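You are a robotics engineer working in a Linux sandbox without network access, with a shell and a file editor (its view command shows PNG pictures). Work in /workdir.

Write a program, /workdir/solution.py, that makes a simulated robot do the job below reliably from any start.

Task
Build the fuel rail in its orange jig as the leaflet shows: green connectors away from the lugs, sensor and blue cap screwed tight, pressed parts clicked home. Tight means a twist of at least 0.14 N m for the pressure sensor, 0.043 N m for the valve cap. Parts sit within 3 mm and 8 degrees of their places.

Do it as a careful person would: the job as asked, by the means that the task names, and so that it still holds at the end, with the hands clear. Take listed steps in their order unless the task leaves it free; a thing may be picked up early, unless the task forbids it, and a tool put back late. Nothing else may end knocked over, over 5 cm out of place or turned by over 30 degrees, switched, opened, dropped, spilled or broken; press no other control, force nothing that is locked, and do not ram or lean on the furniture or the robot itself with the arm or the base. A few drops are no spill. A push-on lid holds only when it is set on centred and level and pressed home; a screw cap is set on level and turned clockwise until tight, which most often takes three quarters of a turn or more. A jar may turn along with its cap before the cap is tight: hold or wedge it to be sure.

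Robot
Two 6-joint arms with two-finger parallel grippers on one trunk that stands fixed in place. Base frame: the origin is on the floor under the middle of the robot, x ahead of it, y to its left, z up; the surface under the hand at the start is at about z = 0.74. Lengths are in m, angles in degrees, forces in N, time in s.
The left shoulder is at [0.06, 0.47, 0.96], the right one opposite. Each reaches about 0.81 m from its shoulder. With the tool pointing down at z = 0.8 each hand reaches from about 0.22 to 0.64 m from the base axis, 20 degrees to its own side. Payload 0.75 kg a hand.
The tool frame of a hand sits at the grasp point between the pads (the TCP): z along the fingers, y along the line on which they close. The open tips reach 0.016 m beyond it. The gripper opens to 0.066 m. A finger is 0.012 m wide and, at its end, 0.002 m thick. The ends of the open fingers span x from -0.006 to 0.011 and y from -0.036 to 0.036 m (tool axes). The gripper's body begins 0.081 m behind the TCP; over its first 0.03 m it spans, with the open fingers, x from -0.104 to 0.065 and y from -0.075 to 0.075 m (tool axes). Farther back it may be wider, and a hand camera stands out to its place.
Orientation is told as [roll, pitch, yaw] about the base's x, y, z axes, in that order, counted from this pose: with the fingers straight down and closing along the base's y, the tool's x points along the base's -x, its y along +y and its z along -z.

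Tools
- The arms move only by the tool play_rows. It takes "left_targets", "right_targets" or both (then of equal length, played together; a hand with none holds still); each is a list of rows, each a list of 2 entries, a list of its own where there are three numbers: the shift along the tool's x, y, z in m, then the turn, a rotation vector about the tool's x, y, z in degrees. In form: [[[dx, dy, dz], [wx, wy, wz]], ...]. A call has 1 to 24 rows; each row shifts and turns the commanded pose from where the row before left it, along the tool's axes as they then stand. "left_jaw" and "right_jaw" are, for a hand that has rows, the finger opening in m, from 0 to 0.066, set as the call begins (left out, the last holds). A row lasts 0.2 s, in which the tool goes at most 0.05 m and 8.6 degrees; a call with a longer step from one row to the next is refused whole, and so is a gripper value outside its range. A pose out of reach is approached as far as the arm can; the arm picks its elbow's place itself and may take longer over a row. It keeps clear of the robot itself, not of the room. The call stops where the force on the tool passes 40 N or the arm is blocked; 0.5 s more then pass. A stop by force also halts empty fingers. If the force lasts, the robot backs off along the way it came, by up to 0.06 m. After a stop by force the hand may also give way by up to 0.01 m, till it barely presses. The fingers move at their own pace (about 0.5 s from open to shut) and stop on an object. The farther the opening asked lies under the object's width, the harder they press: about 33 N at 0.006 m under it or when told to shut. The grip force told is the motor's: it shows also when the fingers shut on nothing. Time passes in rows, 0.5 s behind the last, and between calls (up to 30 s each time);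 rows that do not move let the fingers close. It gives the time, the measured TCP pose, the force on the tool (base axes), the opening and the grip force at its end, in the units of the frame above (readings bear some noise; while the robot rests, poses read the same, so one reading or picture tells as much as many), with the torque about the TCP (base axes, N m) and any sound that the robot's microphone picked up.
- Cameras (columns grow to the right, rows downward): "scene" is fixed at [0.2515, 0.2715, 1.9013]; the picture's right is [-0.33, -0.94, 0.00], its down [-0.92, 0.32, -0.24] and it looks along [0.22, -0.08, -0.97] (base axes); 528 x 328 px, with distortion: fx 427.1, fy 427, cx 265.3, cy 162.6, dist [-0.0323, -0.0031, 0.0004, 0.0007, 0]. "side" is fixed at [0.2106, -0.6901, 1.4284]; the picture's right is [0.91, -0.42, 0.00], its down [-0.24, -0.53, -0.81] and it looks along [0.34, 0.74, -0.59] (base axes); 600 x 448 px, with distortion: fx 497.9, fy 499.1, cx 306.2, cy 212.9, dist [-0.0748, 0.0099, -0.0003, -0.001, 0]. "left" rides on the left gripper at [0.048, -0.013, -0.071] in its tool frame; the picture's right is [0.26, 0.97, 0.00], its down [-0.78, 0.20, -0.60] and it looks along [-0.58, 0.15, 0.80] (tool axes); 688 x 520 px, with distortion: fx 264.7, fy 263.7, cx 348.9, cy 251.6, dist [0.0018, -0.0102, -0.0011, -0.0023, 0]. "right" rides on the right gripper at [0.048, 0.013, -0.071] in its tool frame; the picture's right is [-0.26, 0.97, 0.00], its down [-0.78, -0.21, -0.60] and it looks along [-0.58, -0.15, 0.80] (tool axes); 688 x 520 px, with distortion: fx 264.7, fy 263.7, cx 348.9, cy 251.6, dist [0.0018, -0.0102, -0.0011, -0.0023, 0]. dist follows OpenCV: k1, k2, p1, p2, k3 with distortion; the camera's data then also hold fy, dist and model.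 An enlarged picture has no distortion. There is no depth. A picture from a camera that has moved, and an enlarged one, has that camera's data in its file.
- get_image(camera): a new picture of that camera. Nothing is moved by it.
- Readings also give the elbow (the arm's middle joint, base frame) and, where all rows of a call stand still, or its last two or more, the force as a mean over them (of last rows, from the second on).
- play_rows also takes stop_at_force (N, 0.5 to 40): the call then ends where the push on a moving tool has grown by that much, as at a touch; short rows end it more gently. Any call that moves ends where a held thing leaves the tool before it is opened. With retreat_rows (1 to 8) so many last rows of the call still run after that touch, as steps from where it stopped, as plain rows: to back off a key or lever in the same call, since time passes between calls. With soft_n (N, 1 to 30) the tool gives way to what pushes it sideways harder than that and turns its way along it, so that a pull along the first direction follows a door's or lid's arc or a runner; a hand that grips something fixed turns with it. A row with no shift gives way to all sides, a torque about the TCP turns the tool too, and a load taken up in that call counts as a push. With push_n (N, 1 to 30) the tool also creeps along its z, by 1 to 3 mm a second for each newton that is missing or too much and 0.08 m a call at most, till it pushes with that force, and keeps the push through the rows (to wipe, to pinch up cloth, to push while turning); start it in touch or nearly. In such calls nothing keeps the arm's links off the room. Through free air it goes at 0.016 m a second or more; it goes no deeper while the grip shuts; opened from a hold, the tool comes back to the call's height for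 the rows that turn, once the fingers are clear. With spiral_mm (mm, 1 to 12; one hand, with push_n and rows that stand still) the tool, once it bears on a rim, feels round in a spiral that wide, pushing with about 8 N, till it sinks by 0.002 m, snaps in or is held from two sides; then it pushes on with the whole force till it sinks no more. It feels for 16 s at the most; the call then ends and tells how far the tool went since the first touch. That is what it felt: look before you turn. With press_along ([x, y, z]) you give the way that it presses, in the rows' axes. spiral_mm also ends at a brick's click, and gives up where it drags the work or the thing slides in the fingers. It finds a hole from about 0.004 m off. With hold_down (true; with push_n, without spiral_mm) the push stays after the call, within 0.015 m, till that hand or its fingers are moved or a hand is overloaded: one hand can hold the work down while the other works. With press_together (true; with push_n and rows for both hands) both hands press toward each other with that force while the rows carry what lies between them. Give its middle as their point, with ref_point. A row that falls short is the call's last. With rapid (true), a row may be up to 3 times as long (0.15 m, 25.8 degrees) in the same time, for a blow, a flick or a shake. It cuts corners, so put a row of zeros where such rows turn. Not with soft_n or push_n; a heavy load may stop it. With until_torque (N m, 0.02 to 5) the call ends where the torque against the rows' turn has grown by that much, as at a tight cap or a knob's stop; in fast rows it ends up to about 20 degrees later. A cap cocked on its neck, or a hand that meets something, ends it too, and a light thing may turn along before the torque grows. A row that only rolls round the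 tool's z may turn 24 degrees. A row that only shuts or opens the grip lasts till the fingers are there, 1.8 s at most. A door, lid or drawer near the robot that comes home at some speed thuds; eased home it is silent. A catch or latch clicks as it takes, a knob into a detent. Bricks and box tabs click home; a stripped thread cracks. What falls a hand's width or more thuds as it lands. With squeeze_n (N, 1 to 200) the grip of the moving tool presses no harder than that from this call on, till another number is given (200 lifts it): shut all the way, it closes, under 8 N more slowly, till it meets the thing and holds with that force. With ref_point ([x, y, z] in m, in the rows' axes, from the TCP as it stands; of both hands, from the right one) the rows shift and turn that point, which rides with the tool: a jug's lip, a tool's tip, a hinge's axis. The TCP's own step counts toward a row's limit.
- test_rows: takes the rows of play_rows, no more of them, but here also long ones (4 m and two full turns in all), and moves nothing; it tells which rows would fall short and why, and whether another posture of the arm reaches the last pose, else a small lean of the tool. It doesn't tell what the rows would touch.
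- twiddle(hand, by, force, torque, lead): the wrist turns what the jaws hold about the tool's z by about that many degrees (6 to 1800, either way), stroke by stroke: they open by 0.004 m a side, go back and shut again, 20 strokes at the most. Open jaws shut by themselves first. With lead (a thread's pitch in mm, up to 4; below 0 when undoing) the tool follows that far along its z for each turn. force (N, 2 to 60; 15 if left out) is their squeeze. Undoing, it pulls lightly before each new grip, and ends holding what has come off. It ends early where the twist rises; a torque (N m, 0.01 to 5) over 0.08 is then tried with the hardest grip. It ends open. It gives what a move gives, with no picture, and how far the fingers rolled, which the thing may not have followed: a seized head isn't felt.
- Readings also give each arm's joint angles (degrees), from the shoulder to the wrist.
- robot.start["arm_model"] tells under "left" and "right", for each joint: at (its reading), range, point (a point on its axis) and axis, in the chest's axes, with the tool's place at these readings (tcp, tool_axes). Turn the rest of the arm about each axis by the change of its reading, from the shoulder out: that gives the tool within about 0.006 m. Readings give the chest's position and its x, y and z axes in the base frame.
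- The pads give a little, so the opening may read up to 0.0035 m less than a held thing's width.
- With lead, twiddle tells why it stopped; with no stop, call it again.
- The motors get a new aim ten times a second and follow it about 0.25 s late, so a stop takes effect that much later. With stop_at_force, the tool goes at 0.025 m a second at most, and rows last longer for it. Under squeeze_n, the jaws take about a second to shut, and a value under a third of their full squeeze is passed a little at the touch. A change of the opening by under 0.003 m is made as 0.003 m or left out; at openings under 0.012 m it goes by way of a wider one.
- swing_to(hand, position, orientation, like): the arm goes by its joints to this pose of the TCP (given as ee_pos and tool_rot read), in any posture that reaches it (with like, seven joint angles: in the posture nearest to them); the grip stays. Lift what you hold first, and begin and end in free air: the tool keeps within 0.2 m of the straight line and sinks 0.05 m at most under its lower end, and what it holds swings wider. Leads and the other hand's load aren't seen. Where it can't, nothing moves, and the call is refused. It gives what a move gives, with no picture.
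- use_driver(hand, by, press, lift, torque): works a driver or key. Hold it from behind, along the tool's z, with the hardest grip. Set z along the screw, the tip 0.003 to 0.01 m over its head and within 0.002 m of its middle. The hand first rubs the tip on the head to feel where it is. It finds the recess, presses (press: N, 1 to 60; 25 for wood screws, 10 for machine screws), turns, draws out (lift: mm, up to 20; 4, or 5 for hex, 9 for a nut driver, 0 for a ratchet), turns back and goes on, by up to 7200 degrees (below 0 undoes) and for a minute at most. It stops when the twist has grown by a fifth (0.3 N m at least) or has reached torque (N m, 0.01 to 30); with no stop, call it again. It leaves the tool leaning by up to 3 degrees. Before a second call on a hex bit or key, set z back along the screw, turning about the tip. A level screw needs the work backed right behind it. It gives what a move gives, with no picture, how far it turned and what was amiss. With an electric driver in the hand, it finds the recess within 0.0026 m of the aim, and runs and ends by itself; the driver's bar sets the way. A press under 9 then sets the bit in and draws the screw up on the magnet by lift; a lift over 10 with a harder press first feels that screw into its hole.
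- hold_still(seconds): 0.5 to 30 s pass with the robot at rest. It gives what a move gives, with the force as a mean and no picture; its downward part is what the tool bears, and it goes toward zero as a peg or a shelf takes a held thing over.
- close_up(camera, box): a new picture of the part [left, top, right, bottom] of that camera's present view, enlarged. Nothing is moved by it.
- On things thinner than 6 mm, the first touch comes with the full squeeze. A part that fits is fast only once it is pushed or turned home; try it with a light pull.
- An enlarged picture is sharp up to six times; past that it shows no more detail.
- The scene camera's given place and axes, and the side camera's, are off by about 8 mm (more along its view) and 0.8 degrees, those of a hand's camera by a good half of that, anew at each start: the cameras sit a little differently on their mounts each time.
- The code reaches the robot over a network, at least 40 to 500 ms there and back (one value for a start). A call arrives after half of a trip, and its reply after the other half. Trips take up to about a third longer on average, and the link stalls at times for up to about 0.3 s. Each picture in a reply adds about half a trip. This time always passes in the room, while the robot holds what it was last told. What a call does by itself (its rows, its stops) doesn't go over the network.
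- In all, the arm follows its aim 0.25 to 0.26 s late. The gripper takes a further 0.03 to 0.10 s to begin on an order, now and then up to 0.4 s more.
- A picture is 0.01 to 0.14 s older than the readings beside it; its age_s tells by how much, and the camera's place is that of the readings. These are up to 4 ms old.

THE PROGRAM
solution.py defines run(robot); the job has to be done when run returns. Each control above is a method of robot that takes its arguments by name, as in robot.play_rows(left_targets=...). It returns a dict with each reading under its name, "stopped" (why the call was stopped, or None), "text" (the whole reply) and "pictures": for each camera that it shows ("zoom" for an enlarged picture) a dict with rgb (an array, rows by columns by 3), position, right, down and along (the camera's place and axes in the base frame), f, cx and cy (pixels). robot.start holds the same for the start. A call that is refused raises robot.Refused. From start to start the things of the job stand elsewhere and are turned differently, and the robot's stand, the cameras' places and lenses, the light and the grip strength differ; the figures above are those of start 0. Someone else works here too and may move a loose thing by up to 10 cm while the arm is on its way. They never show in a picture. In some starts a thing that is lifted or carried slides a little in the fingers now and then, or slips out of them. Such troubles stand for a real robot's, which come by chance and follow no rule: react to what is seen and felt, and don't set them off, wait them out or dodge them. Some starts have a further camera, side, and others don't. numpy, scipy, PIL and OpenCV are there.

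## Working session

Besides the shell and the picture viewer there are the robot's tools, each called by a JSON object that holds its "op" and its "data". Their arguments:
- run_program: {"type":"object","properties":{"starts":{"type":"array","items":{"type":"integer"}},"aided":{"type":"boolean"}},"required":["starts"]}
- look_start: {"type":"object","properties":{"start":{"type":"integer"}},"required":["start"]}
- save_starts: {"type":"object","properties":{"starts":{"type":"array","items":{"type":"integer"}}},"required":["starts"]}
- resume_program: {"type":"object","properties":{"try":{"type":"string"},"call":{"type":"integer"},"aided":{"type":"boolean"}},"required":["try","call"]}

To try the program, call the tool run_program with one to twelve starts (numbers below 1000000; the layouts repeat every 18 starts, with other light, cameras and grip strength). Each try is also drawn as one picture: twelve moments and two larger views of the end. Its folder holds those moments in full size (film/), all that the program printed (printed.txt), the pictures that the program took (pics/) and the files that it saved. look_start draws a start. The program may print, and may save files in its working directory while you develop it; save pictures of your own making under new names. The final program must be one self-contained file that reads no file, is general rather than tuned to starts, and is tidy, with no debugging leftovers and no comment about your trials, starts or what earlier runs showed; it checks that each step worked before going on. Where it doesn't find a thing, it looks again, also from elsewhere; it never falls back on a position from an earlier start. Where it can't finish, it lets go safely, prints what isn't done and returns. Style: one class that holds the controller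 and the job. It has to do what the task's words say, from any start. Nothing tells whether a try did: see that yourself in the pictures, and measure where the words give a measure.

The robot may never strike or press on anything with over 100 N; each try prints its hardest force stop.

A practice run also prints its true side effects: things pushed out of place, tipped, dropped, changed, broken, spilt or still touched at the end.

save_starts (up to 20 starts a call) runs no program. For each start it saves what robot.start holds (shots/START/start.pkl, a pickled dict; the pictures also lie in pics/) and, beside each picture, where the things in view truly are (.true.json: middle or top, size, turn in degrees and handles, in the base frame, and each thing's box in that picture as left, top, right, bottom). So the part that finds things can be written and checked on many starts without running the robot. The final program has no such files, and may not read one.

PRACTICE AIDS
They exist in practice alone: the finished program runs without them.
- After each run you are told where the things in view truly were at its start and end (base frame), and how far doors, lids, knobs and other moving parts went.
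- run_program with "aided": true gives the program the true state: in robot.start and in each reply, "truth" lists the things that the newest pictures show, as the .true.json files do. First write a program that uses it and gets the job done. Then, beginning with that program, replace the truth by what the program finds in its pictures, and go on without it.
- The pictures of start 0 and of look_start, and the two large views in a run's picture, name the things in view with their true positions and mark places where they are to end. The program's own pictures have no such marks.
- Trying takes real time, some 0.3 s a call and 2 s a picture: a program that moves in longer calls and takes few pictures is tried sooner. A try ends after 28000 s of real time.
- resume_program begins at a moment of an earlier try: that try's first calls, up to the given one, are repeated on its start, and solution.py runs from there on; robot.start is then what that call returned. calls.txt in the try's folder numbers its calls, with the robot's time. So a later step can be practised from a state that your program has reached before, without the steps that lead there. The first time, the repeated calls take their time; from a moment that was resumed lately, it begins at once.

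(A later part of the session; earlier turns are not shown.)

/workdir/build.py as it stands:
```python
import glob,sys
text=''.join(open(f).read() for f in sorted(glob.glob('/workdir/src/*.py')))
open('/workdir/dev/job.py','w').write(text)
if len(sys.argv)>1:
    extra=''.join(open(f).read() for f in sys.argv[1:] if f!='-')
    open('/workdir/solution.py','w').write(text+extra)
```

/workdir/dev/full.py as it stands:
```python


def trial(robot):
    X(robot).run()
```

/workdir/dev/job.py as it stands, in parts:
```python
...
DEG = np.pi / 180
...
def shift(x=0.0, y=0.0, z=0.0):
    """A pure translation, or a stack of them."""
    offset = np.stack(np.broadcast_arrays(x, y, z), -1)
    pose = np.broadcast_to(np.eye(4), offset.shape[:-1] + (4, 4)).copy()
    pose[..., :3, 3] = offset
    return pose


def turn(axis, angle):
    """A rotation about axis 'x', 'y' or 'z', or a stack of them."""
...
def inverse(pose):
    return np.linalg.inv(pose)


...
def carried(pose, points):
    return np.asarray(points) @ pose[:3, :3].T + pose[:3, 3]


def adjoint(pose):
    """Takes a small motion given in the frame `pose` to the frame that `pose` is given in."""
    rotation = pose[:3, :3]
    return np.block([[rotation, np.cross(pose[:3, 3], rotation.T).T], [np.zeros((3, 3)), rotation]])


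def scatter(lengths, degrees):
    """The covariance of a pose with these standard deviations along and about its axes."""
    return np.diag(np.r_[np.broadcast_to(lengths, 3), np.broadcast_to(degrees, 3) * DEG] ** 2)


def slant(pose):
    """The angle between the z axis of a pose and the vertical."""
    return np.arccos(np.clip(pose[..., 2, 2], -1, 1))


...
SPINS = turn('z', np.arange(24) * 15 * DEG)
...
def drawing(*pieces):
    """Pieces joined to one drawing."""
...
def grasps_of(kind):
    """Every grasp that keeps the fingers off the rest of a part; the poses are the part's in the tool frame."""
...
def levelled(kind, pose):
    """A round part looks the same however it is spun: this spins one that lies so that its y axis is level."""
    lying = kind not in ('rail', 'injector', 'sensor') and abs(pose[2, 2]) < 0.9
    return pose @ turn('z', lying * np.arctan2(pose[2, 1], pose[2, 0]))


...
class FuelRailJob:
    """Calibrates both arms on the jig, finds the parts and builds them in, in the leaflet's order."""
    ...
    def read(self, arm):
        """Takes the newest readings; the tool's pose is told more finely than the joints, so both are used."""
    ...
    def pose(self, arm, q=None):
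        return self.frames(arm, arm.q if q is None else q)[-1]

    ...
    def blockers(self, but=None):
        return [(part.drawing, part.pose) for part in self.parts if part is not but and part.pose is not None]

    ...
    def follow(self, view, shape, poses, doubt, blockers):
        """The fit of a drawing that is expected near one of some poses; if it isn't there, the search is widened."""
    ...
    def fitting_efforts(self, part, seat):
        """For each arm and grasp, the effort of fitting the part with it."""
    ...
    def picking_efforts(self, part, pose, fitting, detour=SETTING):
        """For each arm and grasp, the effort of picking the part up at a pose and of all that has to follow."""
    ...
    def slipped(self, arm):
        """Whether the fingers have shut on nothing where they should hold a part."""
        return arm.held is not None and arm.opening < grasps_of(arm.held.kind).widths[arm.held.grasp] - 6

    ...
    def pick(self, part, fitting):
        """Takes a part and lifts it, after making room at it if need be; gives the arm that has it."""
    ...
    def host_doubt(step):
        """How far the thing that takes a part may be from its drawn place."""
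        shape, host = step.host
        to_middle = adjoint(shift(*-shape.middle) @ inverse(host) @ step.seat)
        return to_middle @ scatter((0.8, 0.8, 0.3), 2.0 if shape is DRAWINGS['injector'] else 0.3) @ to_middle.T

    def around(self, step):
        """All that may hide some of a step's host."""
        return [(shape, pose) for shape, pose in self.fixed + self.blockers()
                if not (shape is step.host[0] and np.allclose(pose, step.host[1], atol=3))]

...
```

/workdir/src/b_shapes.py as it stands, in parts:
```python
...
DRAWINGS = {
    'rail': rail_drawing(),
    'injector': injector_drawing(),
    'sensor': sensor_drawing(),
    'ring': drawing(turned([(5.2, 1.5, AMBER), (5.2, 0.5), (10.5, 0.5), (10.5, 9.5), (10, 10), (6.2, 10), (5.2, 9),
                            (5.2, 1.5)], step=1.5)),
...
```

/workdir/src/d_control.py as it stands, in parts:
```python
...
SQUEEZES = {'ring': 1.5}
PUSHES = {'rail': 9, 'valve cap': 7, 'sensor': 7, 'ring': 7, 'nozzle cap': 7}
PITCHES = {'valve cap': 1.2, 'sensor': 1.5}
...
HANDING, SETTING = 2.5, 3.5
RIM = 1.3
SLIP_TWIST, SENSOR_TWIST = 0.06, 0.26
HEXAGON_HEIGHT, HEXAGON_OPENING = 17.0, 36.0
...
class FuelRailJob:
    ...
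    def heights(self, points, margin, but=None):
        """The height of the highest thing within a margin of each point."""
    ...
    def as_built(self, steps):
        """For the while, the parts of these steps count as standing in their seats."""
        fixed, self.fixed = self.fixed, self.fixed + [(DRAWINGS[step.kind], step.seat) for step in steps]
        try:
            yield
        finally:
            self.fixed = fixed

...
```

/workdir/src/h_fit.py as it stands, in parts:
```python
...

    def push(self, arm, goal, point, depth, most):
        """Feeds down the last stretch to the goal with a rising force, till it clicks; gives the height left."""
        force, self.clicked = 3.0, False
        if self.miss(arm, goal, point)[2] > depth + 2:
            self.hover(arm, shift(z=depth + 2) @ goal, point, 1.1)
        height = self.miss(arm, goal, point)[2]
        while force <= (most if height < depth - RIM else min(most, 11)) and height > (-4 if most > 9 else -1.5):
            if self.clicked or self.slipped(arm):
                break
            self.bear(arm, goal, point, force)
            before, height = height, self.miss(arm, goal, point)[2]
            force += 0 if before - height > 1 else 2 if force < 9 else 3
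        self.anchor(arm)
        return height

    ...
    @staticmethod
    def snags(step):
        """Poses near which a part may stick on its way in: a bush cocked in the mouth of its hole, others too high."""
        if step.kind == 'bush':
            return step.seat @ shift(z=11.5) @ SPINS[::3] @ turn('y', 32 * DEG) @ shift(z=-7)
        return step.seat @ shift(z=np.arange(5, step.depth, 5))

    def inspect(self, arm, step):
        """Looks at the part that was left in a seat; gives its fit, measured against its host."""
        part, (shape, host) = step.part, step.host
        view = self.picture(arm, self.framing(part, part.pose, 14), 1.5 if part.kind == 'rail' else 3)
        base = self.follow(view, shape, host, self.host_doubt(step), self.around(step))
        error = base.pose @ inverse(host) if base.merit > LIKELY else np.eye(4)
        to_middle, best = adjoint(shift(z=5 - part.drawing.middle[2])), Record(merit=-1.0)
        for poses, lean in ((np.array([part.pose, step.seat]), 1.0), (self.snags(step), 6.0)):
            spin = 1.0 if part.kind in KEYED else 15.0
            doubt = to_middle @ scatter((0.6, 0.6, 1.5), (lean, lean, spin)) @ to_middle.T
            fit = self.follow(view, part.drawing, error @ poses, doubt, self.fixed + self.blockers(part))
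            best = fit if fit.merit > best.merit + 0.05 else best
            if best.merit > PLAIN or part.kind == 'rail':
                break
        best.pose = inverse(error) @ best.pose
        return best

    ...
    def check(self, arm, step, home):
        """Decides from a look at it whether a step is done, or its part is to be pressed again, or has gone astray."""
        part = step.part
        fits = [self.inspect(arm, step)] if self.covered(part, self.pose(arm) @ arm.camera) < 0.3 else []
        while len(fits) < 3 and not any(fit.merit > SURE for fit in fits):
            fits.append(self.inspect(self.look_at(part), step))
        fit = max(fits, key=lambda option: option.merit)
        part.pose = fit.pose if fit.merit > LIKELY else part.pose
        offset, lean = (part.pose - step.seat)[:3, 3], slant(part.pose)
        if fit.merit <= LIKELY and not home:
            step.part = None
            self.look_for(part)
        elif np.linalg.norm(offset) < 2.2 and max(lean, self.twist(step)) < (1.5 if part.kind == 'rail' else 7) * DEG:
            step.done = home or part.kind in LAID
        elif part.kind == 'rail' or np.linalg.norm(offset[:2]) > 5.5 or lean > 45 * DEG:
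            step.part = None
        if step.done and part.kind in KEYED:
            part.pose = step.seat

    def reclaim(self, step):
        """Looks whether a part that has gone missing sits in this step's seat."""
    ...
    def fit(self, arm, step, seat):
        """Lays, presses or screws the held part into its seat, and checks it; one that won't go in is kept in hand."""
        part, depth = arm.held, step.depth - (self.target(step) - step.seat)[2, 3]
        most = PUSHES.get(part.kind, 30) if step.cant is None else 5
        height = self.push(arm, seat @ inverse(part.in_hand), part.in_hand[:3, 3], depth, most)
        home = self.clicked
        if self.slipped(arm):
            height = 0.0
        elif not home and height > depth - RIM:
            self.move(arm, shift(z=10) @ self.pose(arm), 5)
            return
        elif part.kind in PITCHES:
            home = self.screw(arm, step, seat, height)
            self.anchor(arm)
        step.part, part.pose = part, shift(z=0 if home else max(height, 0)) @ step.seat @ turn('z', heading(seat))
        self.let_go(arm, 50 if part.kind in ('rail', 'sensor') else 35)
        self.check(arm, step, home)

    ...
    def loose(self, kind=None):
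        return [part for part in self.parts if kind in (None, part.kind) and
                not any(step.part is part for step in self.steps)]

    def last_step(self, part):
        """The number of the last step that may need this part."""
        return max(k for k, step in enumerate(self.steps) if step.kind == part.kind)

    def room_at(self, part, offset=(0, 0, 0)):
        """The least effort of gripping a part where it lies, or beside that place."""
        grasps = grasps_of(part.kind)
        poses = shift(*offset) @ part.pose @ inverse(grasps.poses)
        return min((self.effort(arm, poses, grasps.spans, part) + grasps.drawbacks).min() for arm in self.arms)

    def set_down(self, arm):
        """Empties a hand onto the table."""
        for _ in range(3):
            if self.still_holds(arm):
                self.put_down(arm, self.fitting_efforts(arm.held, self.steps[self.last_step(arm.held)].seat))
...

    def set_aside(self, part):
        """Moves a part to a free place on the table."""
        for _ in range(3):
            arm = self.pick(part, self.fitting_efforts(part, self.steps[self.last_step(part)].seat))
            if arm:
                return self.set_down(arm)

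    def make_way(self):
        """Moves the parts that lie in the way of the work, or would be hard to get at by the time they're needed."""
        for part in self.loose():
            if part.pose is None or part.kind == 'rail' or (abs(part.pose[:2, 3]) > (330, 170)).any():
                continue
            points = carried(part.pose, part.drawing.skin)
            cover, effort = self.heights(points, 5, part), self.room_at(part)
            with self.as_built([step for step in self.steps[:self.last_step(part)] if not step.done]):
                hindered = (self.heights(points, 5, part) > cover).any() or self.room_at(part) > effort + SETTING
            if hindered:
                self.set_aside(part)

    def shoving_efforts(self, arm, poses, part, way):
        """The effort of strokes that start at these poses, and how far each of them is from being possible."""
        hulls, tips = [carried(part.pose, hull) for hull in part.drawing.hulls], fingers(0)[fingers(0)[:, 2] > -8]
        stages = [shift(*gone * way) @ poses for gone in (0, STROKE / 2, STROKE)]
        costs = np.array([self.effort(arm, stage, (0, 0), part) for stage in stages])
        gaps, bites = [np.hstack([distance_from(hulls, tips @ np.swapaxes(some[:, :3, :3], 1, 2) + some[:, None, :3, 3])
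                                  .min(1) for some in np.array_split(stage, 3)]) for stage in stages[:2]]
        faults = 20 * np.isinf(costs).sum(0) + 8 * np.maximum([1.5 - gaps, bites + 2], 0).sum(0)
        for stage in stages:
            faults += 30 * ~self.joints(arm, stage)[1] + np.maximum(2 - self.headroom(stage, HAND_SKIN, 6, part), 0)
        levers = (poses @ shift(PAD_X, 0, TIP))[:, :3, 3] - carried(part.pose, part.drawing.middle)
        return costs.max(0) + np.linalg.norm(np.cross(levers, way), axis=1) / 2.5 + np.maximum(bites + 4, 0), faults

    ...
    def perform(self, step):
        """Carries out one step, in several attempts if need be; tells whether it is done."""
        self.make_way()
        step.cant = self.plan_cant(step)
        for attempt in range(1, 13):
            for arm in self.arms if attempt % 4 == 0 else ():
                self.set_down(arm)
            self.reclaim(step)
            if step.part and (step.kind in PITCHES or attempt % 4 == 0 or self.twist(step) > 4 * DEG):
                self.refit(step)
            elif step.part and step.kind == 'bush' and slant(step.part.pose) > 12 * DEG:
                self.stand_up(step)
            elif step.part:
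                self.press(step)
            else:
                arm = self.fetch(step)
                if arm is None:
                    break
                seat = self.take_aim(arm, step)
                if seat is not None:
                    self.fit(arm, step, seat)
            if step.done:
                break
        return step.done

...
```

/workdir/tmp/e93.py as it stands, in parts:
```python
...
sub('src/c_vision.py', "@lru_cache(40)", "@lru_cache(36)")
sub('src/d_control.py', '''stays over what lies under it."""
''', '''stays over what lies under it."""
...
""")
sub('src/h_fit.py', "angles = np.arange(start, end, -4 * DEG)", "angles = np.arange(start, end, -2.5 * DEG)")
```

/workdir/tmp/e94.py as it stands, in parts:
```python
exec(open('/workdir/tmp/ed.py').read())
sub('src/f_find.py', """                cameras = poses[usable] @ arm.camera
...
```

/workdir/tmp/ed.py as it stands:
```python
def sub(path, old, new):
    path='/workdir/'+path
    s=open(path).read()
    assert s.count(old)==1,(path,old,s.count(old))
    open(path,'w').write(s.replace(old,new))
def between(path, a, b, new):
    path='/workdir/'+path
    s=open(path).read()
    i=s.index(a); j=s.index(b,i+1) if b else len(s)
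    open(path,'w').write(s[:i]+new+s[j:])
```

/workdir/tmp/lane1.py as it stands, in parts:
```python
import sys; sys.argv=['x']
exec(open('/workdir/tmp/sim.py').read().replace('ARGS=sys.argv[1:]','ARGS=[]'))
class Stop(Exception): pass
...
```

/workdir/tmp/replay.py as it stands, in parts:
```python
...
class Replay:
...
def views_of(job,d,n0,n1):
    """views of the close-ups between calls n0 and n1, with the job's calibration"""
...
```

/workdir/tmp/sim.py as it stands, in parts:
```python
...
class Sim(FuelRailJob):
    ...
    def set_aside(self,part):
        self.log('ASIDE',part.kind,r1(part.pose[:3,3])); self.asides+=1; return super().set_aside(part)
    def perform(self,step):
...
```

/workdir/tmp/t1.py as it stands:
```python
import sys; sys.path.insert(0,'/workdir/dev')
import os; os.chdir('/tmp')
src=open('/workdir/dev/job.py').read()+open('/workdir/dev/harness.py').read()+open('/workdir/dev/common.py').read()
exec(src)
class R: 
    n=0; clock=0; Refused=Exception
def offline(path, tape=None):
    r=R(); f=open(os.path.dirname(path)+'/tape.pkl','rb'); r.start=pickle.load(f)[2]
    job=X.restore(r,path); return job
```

```bash
cd /workdir; grep -n "'ring'" src/b_shapes.py | head; grep -n "'injector': " -A6 src/b_shapes.py | head -12; ls runs/061_start153/state* runs/055_start54/state* runs/060_start131/state* | tr '\n' ' ' | sed 's/runs.[0-9_a-z]*.state//g'; cat > tmp/r1.py <<'E'
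exec(open('/workdir/tmp/replay.py').read())
import glob
ims=[]
for d,a,b in (('061_start153',885,892),('055_start54',723,732),('060_start131',864,869),('059_start108',749,752),('060_start128',781,784),('061_start152',910,913)):
    d='/workdir/runs/'+d
    st=[s for s in sorted(glob.glob(d+'/state*.pkl')) if int(s[-8:-4])<=a][-1]
    job=offline(st)
    step=[s for s in job.steps if not s.done][0]
    shape=DRAWINGS['ring']
    for view in views_of(job,d,a,b):
        hs,host=step.host
        base=FuelRailJob.follow(job,view,hs,host,job.host_doubt(step),job.around(step))
        error=base.pose@inverse(host)
        to_middle=adjoint(shift(z=5-shape.middle[2]))
        doubt=to_middle@scatter((0.6,0.6,1.5),(6,6,15))@to_middle.T
        out=[]
        for poses in (step.seat@shift(z=np.arange(5,step.depth,5)), step.seat@shift(z=22)@SPINS[::3]@turn('y',25*DEG)@shift(z=-5), step.seat@shift(z=23)@SPINS[::3]@turn('y',40*DEG)@shift(z=-5)):
            f=FuelRailJob.follow(job,view,shape,error@poses,doubt,job.fixed+job.blockers())
            p=inverse(step.seat)@inverse(error)@f.pose
            out.append('%.2f mid %s lean %d to %d'%(f.merit,carried(p,shape.middle).round(1),slant(p)/DEG,np.arctan2(p[1,2],p[0,2])/DEG))
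        print(d[-8:],view.n,' | '.join(out))
E
python3 tmp/r1.py
```

```text
218:    'ring': drawing(turned([(5.2, 1.5, AMBER), (5.2, 0.5), (10.5, 0.5), (10.5, 9.5), (10, 10), (6.2, 10), (5.2, 9),
235:    'ring': (AMBER, (0, 0, 6), 90, ((0, 0), (90, 0))),
307:    'ring': ((6.3, 21, TOP, 0),),
325:    for bite, lean in product(BITES * (kind not in ('rail', 'injector', 'ring')), (90 * DEG, -90 * DEG)):
216:    'injector': injector_drawing(),
217-    'sensor': sensor_drawing(),
218-    'ring': drawing(turned([(5.2, 1.5, AMBER), (5.2, 0.5), (10.5, 0.5), (10.5, 9.5), (10, 10), (6.2, 10), (5.2, 9),
219-                            (5.2, 1.5)], step=1.5)),
220-    'nozzle cap': cap_drawing(7.4, 18, 5.2, YELLOW),
221-    'inlet cap': cap_drawing(7.45, 18, 5.0, RED),
222-    'valve cap': cap_drawing(7.15, 16, 4.6, BLUE),
--
233:    'injector': (GREEN, (0, -17, 26), 60, ((80, 0), (94, 0), (80, 180), (94, 180), (88, -40), (88, -140))),
234-    'sensor': (BRASS, (0, 0, 15), 120, ((88, 0), (100, 0), (88, 30), (100, 30), (55, 0), (0, 0), (180, 0))),
235-    'ring': (AMBER, (0, 0, 6), 90, ((0, 0), (90, 0))),
236-    'nozzle cap': (YELLOW, (0, 0, 9), 80, ANY_WAY),
0102.pkl 0144.pkl 0171.pkl 0195.pkl 0273.pkl 0363.pkl 0405.pkl 0465.pkl 0500.pkl 0549.pkl 0604.pkl 0655.pkl 0681.pkl 0703.pkl 0830.pkl 0982.pkl 0105.pkl 0151.pkl 0178.pkl 0249.pkl 0332.pkl 0453.pkl 0488.pkl 0567.pkl 0615.pkl 0688.pkl 0742.pkl 0791.pkl 0815.pkl 0838.pkl 0884.pkl 0914.pkl 0940.pkl 0962.pkl 0983.pkl 1018.pkl 0111.pkl 0176.pkl 0203.pkl 0256.pkl 0332.pkl 0437.pkl 0471.pkl 0644.pkl 0689.pkl 0727.pkl 0774.pkl 0813.pkl 0840.pkl 0864.pkl 0949.pkl 1061.pkl start153 888 0.49 mid [-1.3  0.3 19.7] lean 4 to -144 | 0.69 mid [-3.7 -1.8 22.4] lean 43 to -149 | 0.78 mid [-3.4 -1.8 22.6] lean 48 to -154
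start153 890 0.42 mid [ 0.4 -2.1 16.3] lean 3 to -27 | 0.78 mid [-3.8 -1.9 23. ] lean 47 to -154 | 0.77 mid [-4.  -1.8 23.2] lean 47 to -152
start153 892 0.45 mid [-3.3 -1.9 22.8] lean 12 to 92 | 0.77 mid [-3.7 -2.  23.3] lean 47 to -152 | 0.79 mid [-4.  -2.  24.2] lean 48 to -152
_start54 728 0.80 mid [-1.6 -0.4 21.2] lean 17 to -149 | 0.72 mid [-0.3 -0.8 22.6] lean 18 to -157 | 0.80 mid [-0.1 -0.8 22.7] lean 18 to -150
_start54 730 0.82 mid [-1.4 -0.1 21.1] lean 18 to -148 | 0.72 mid [-0.5 -0.8 22.4] lean 19 to -156 | 0.81 mid [-0.4 -0.8 22.4] lean 18 to -150
_start54 732 0.79 mid [-1.4 -0.4 21.4] lean 17 to -149 | 0.75 mid [-0.3 -0.8 22.6] lean 18 to -156 | 0.82 mid [-0.1 -0.8 22.7] lean 18 to -151
start131 867 0.44 mid [-0.7  0.6 20.7] lean 12 to -98 | 0.73 mid [-1.4 -1.  23. ] lean 25 to -144 | 0.64 mid [-1.2 -1.  23.2] lean 30 to -150
start131 869 0.82 mid [-1.3 -1.2 22.9] lean 25 to -145 | 0.79 mid [-1.4 -0.7 22.5] lean 23 to -140 | 0.81 mid [-1.4 -0.9 22.7] lean 27 to -143
start108 752 0.75 mid [-0.3  0.  20.7] lean 9 to -133 | 0.64 mid [-0. -0. 21.] lean 21 to -142 | 0.77 mid [-0.7 -0.6 21.8] lean 15 to -137
start128 784 0.65 mid [-0.7 -0.5 22.2] lean 18 to -136 | 0.72 mid [-0.9 -0.8 22.5] lean 25 to -133 | 0.47 mid [-0.5 -0.7 22.4] lean 28 to -140
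start152 913 0.63 mid [ 0.6  0.1 21.7] lean 12 to -2 | 0.81 mid [ 0.9 -0.1 21.9] lean 18 to -2 | 0.81 mid [ 0.8 -0.1 21.8] lean 19 to -2
```

```bash
cd /workdir; grep -n "def levelled" -A10 src/*.py; grep -n "def push" -A14 dev/common.py; grep -n "set_aside" -A3 dev/common.py; python3 - <<'E'
exec(open('/workdir/tmp/ed.py').read())
between('src/h_fit.py',"    def set_aside(self, part):","    def shoving_efforts(",'''    def set_aside(self, part):
        """Takes a part to a free place on the table; tells whether it could be picked up."""
        for _ in range(3):
            arm = self.pick(part, self.fitting_efforts(part, self.steps[self.last_step(part)].seat))
            if arm:
                self.set_down(arm)
                return True
        return False

    def in_the_way(self, part):
        """Whether a part lies in the way of the work, or would be hard to get at by the time it's needed."""
        if part.pose is None or part.kind == 'rail' or (abs(part.pose[:2, 3]) > (330, 170)).any():
            return False
        points = carried(part.pose, part.drawing.skin)
        cover, effort = self.heights(points, 5, part), self.room_at(part)
        with self.as_built([step for step in self.steps[:self.last_step(part)] if not step.done]):
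            return (self.heights(points, 5, part) > cover).any() or self.room_at(part) > effort + SETTING

    def make_way(self):
        """Empties the hands and sets aside what is in the way, again where it has slipped out too soon."""
        for arm in self.arms:
            self.set_down(arm)
        for part in self.loose():
            for _ in range(4):
                if not (self.in_the_way(part) and self.set_aside(part)):
                    break

''')
sub('src/h_fit.py',"""            for arm in self.arms if attempt % 4 == 0 else ():
                self.set_down(arm)
            self.reclaim(step)
""","""            if attempt % 4 == 0:
                self.make_way()
            self.reclaim(step)
""")
between('src/h_fit.py',"    def snags(step):","    def inspect(self",'''    def snags(step):
        """Poses near which a part may stick on its way in: cocked in a hole's mouth or on a nozzle, or too high."""
        height, middle, tilts = COCKINGS.get(step.kind, (0, 0, ()))
        cocked = [shift(z=height) @ spin @ turn('y', tilt * DEG) @ shift(z=-middle)
                  for tilt in tilts for spin in SPINS[::3]]
        return step.seat @ np.array([*cocked, *shift(z=np.arange(5, step.depth, 5))])

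''')
sub('src/h_fit.py',"or lean > 45 * DEG:","or lean > (30 if part.kind == 'ring' else 45) * DEG:")
sub('src/h_fit.py',"""        elif part.kind == 'rail' or np.linalg.norm(offset[:2]) > 5.5 or lean > (30 if part.kind == 'ring' else 45) * DEG:
""","""        elif part.kind == 'rail' or np.linalg.norm(offset[:2]) > 5.5 or lean > (45, 30)[part.kind == 'ring'] * DEG:
""")
sub('src/h_fit.py',"""    def push(self, arm, goal, point, depth, most):
        \"\"\"Feeds down the last stretch to the goal with a rising force, till it clicks; gives the height left.\"\"\"
""","""    def push(self, arm, goal, point, depth, most, low_enough=-4.0):
        \"\"\"Feeds down the last stretch to the goal with a rising force, till it clicks; gives the height left.\"\"\"
""")
sub('src/h_fit.py',"""        while force <= (most if height < depth - RIM else min(most, 11)) and height > (-4 if most > 9 else -1.5):
            if self.clicked or self.slipped(arm):
                break
""","""        while force <= (most if height < depth - RIM else min(most, 11)) and height > (-4 if most > 9 else -1.5):
            if self.clicked or self.slipped(arm) or height < low_enough:
                break
""")
sub('src/h_fit.py',"""        height = self.push(arm, seat @ inverse(part.in_hand), part.in_hand[:3, 3], depth, most)
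""","""        height = self.push(arm, seat @ inverse(part.in_hand), part.in_hand[:3, 3], depth, most,
                           RING_RELEASE if part.kind == 'ring' else -4)
""")
sub('src/h_fit.py',"elif not home and height > depth - RIM:","elif not home and height > depth - ENTRIES.get(part.kind, RIM):")
sub('src/d_control.py',"'ring': 7, 'nozzle cap': 7}","'ring': 5, 'nozzle cap': 7}")
sub('src/d_control.py',"RIM = 1.3\n","""# How far a part has to be in before it is let go; a ring slides down the rest of its nozzle by itself.
RIM, ENTRIES, RING_RELEASE = 1.3, {'rail': 9.0, 'ring': 3.5}, 14.0
COCKINGS = {'bush': (11.5, 7, (32,)), 'ring': (22.5, 5, (22, 42))}
""")
E
python3 build.py; awk 'length>120{print FILENAME": "FNR}' src/*.py
cat > tmp/r2.py <<'E'
exec(open('/workdir/tmp/t1.py').read())
job=offline('/workdir/runs/061_start153/state0864.pkl')
step=[s for s in job.steps if not s.done][0]
part=job.loose('ring')[0]
fitting=job.fitting_efforts(part,step.seat)
for tilt in (32,47):
  for to in range(0,360,60):
    part.pose=step.seat@shift(z=23)@turn('z',to*DEG)@shift(x=4)@turn('y',tilt*DEG)@shift(z=-5)
    c=job.picking_efforts(part,part.pose,fitting); i,g=np.unravel_index(c.argmin(),c.shape)
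    print(tilt,to,round(job.room_at(part),1),c.min().round(1),i,round(grasps_of('ring').leans[g]/DEG),job.in_the_way(part), slant(levelled('ring',part.pose))/DEG)
for s in job.steps: print(s.kind,len(job.snags(s)),end='; ')
E
python3 tmp/r2.py
```

```text
src/b_shapes.py:346:def levelled(kind, pose):
src/b_shapes.py-347-    """A round part looks the same however it is spun: this spins one that lies so that its y axis is level."""
src/b_shapes.py-348-    lying = kind not in ('rail', 'injector', 'sensor') and abs(pose[2, 2]) < 0.9
src/b_shapes.py-349-    return pose @ turn('z', lying * np.arctan2(pose[2, 1], pose[2, 0]))
123:    def push(self, arm, goal, point, depth, most):
124-        self.trail = []
125-        h = super().push(arm, goal, point, depth, most)
126-        self.say('  push', arm.name, ' '.join(self.trail), 'CLICK' if self.clicked else 'no click', r1(self.miss(arm, goal, point)), 'open %.1f' % arm.opening, 'q', (arm.q / DEG).round())
127-        return h
128-
129-    def plan_cant(self, step):
130-        s = super().plan_cant(step)
131-        if s is not None:
132-            self.say('  cant', r1(s[:3, 2]), r1(slant(s) / DEG))
133-        return s
134-
135-    def tucked(self, arm, shoulder):
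136-        path = super().tucked(arm, shoulder)
137-        if path is None:
81:    def set_aside(self, part):
82-        self.say('SET ASIDE', part.kind)
83:        super().set_aside(part)
84-
85-    def shove(self, part):
86-        self.say('SHOVE', part.kind, r1(part.pose[:3, 3]), 'room %.1f' % self.room_at(part))
32 0 0.7 7.2 0 40 True 32.0
32 60 0.7 9.4 0 50 True 32.0
32 120 0.7 6.8 0 40 True 32.0
32 180 0.6 3.4 0 20 True 32.0
32 240 0.6 3.8 0 10 True 32.0
32 300 0.6 3.5 0 20 True 32.0
47 0 0.7 7.6 1 -30 True 47.0
47 60 0.8 9.5 0 70 True 47.0
47 120 0.8 7.3 0 40 True 47.0
47 180 0.7 3.8 0 20 True 47.0
47 240 0.6 4.4 0 20 True 47.0
47 300 0.8 3.9 0 20 True 47.0
rail 2; inlet cap 2; damper 2; valve cap 1; sensor 1; bush 9; bush 9; injector 2; injector 2; injector 2; injector 2; ring 20; ring 20; ring 20; ring 20; nozzle cap 2; nozzle cap 2; nozzle cap 2; nozzle cap 2; 
```

```bash
cd /workdir; python3 - <<'E'
exec(open('/workdir/tmp/ed.py').read())
sub('src/h_fit.py',"""        elif part.kind == 'rail' or np.linalg.norm(offset[:2]) > 5.5 or lean > (45, 30)[part.kind == 'ring'] * DEG:
""","""        elif part.kind == 'rail' or astray:
""")
sub('src/h_fit.py',"""        offset, lean = (part.pose - step.seat)[:3, 3], slant(part.pose)
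""","""        offset, lean = (part.pose - step.seat)[:3, 3], slant(part.pose)
        astray = np.linalg.norm(offset[:2]) > 5.5 or lean > (30 if part.kind == 'ring' else 45) * DEG
""")
sub('dev/common.py',"def push(self, arm, goal, point, depth, most):","def push(self, arm, goal, point, depth, most, *rest):")
sub('dev/common.py',"super().push(arm, goal, point, depth, most)","super().push(arm, goal, point, depth, most, *rest)")
sub('dev/common.py',"        super().set_aside(part)","        return super().set_aside(part)")
E
python3 build.py; grep -n "def push\|def set_aside\|def make_way" tmp/sim.py; grep -c "SET ASIDE" runs/06[01]*/log.txt | sed 's/.*://' | tr '\n' ' '; (python3 tmp/sim.py 10 > tmp/b1.txt 2>&1 &  python3 tmp/sim.py 3 > tmp/s1.txt 2>&1; wait); tail -3 tmp/b1.txt | cut -c1-200; tail -3 tmp/s1.txt | cut -c1-200
```

```text
52:    def push(self,arm,goal,point,depth,most):
84:    def set_aside(self,part):
2 1 0 1 1 0 2 3 0 1 0 1 0 2 1 0 1 1 0 2 2 3 0 1 TypeError: Sim.push() takes 6 positional arguments but 7 were given


TypeError: Sim.push() takes 6 positional arguments but 7 were given
```

```bash
cd /workdir; sed -n 84,88p tmp/sim.py; sed -i 's/def push(self,arm,goal,point,depth,most):/def push(self,arm,goal,point,depth,most,*rest):/' tmp/sim.py; python3 - <<'E'
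s=open('/workdir/tmp/sim.py').read()
import re
s=s.replace("super().set_aside(part)","return super().set_aside(part)") if "return super().set_aside" not in s else s
open('/workdir/tmp/sim.py','w').write(s)
E
sed -n 84,88p tmp/sim.py; (python3 tmp/sim.py 10 > tmp/b1.txt 2>&1 &  python3 tmp/sim.py 3 > tmp/s1.txt 2>&1; wait); tail -3 tmp/b1.txt | cut -c1-200; tail -3 tmp/s1.txt | cut -c1-200
```

```text
    def set_aside(self,part):
        self.log('ASIDE',part.kind,r1(part.pose[:3,3])); self.asides+=1; return super().set_aside(part)
    def perform(self,step):
        self.log('STEP',step.kind,step.seat[:2,3]); g=self.grips; ok=super().perform(step)
        if step.kind=='rail': self.rail_grips=sum(e.startswith('close rail') for e in self.events)
    def set_aside(self,part):
        self.log('ASIDE',part.kind,r1(part.pose[:3,3])); self.asides+=1; return super().set_aside(part)
    def perform(self,step):
        self.log('STEP',step.kind,step.seat[:2,3]); g=self.grips; ok=super().perform(step)
        if step.kind=='rail': self.rail_grips=sum(e.startswith('close rail') for e in self.events)
10 OK 183s grips 40 rail 2 asides 3 [] ['r [56, 57, 56, 8, 29, -12](10.82)->[38, 57, 60, 18, 105, -161] load 9.05 roll 6 max 6 n37', 'r [38, 57, 60, 18, 105, -161](9.05)->[37, 28, 88, 19, 100, -152] l
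3 OK 150s grips 36 rail 1 asides 1 ['limit travel [ 26.  55.  32.  46. 126.  76.]'] ['r [56, 55, 56, 8, 42, -11](10.58)->[54, 55, 58, -2, 108, 161] load 9.06 roll 12 max 12 n44', 'r [54, 55, 58, -2, 1
```

```bash
cd /workdir; rm -rf src_bak12; cp -r src src_bak12; python3 build.py dev/harness.py dev/common.py dev/full.py; wc -l solution.py
```

```text
2666 solution.py
```

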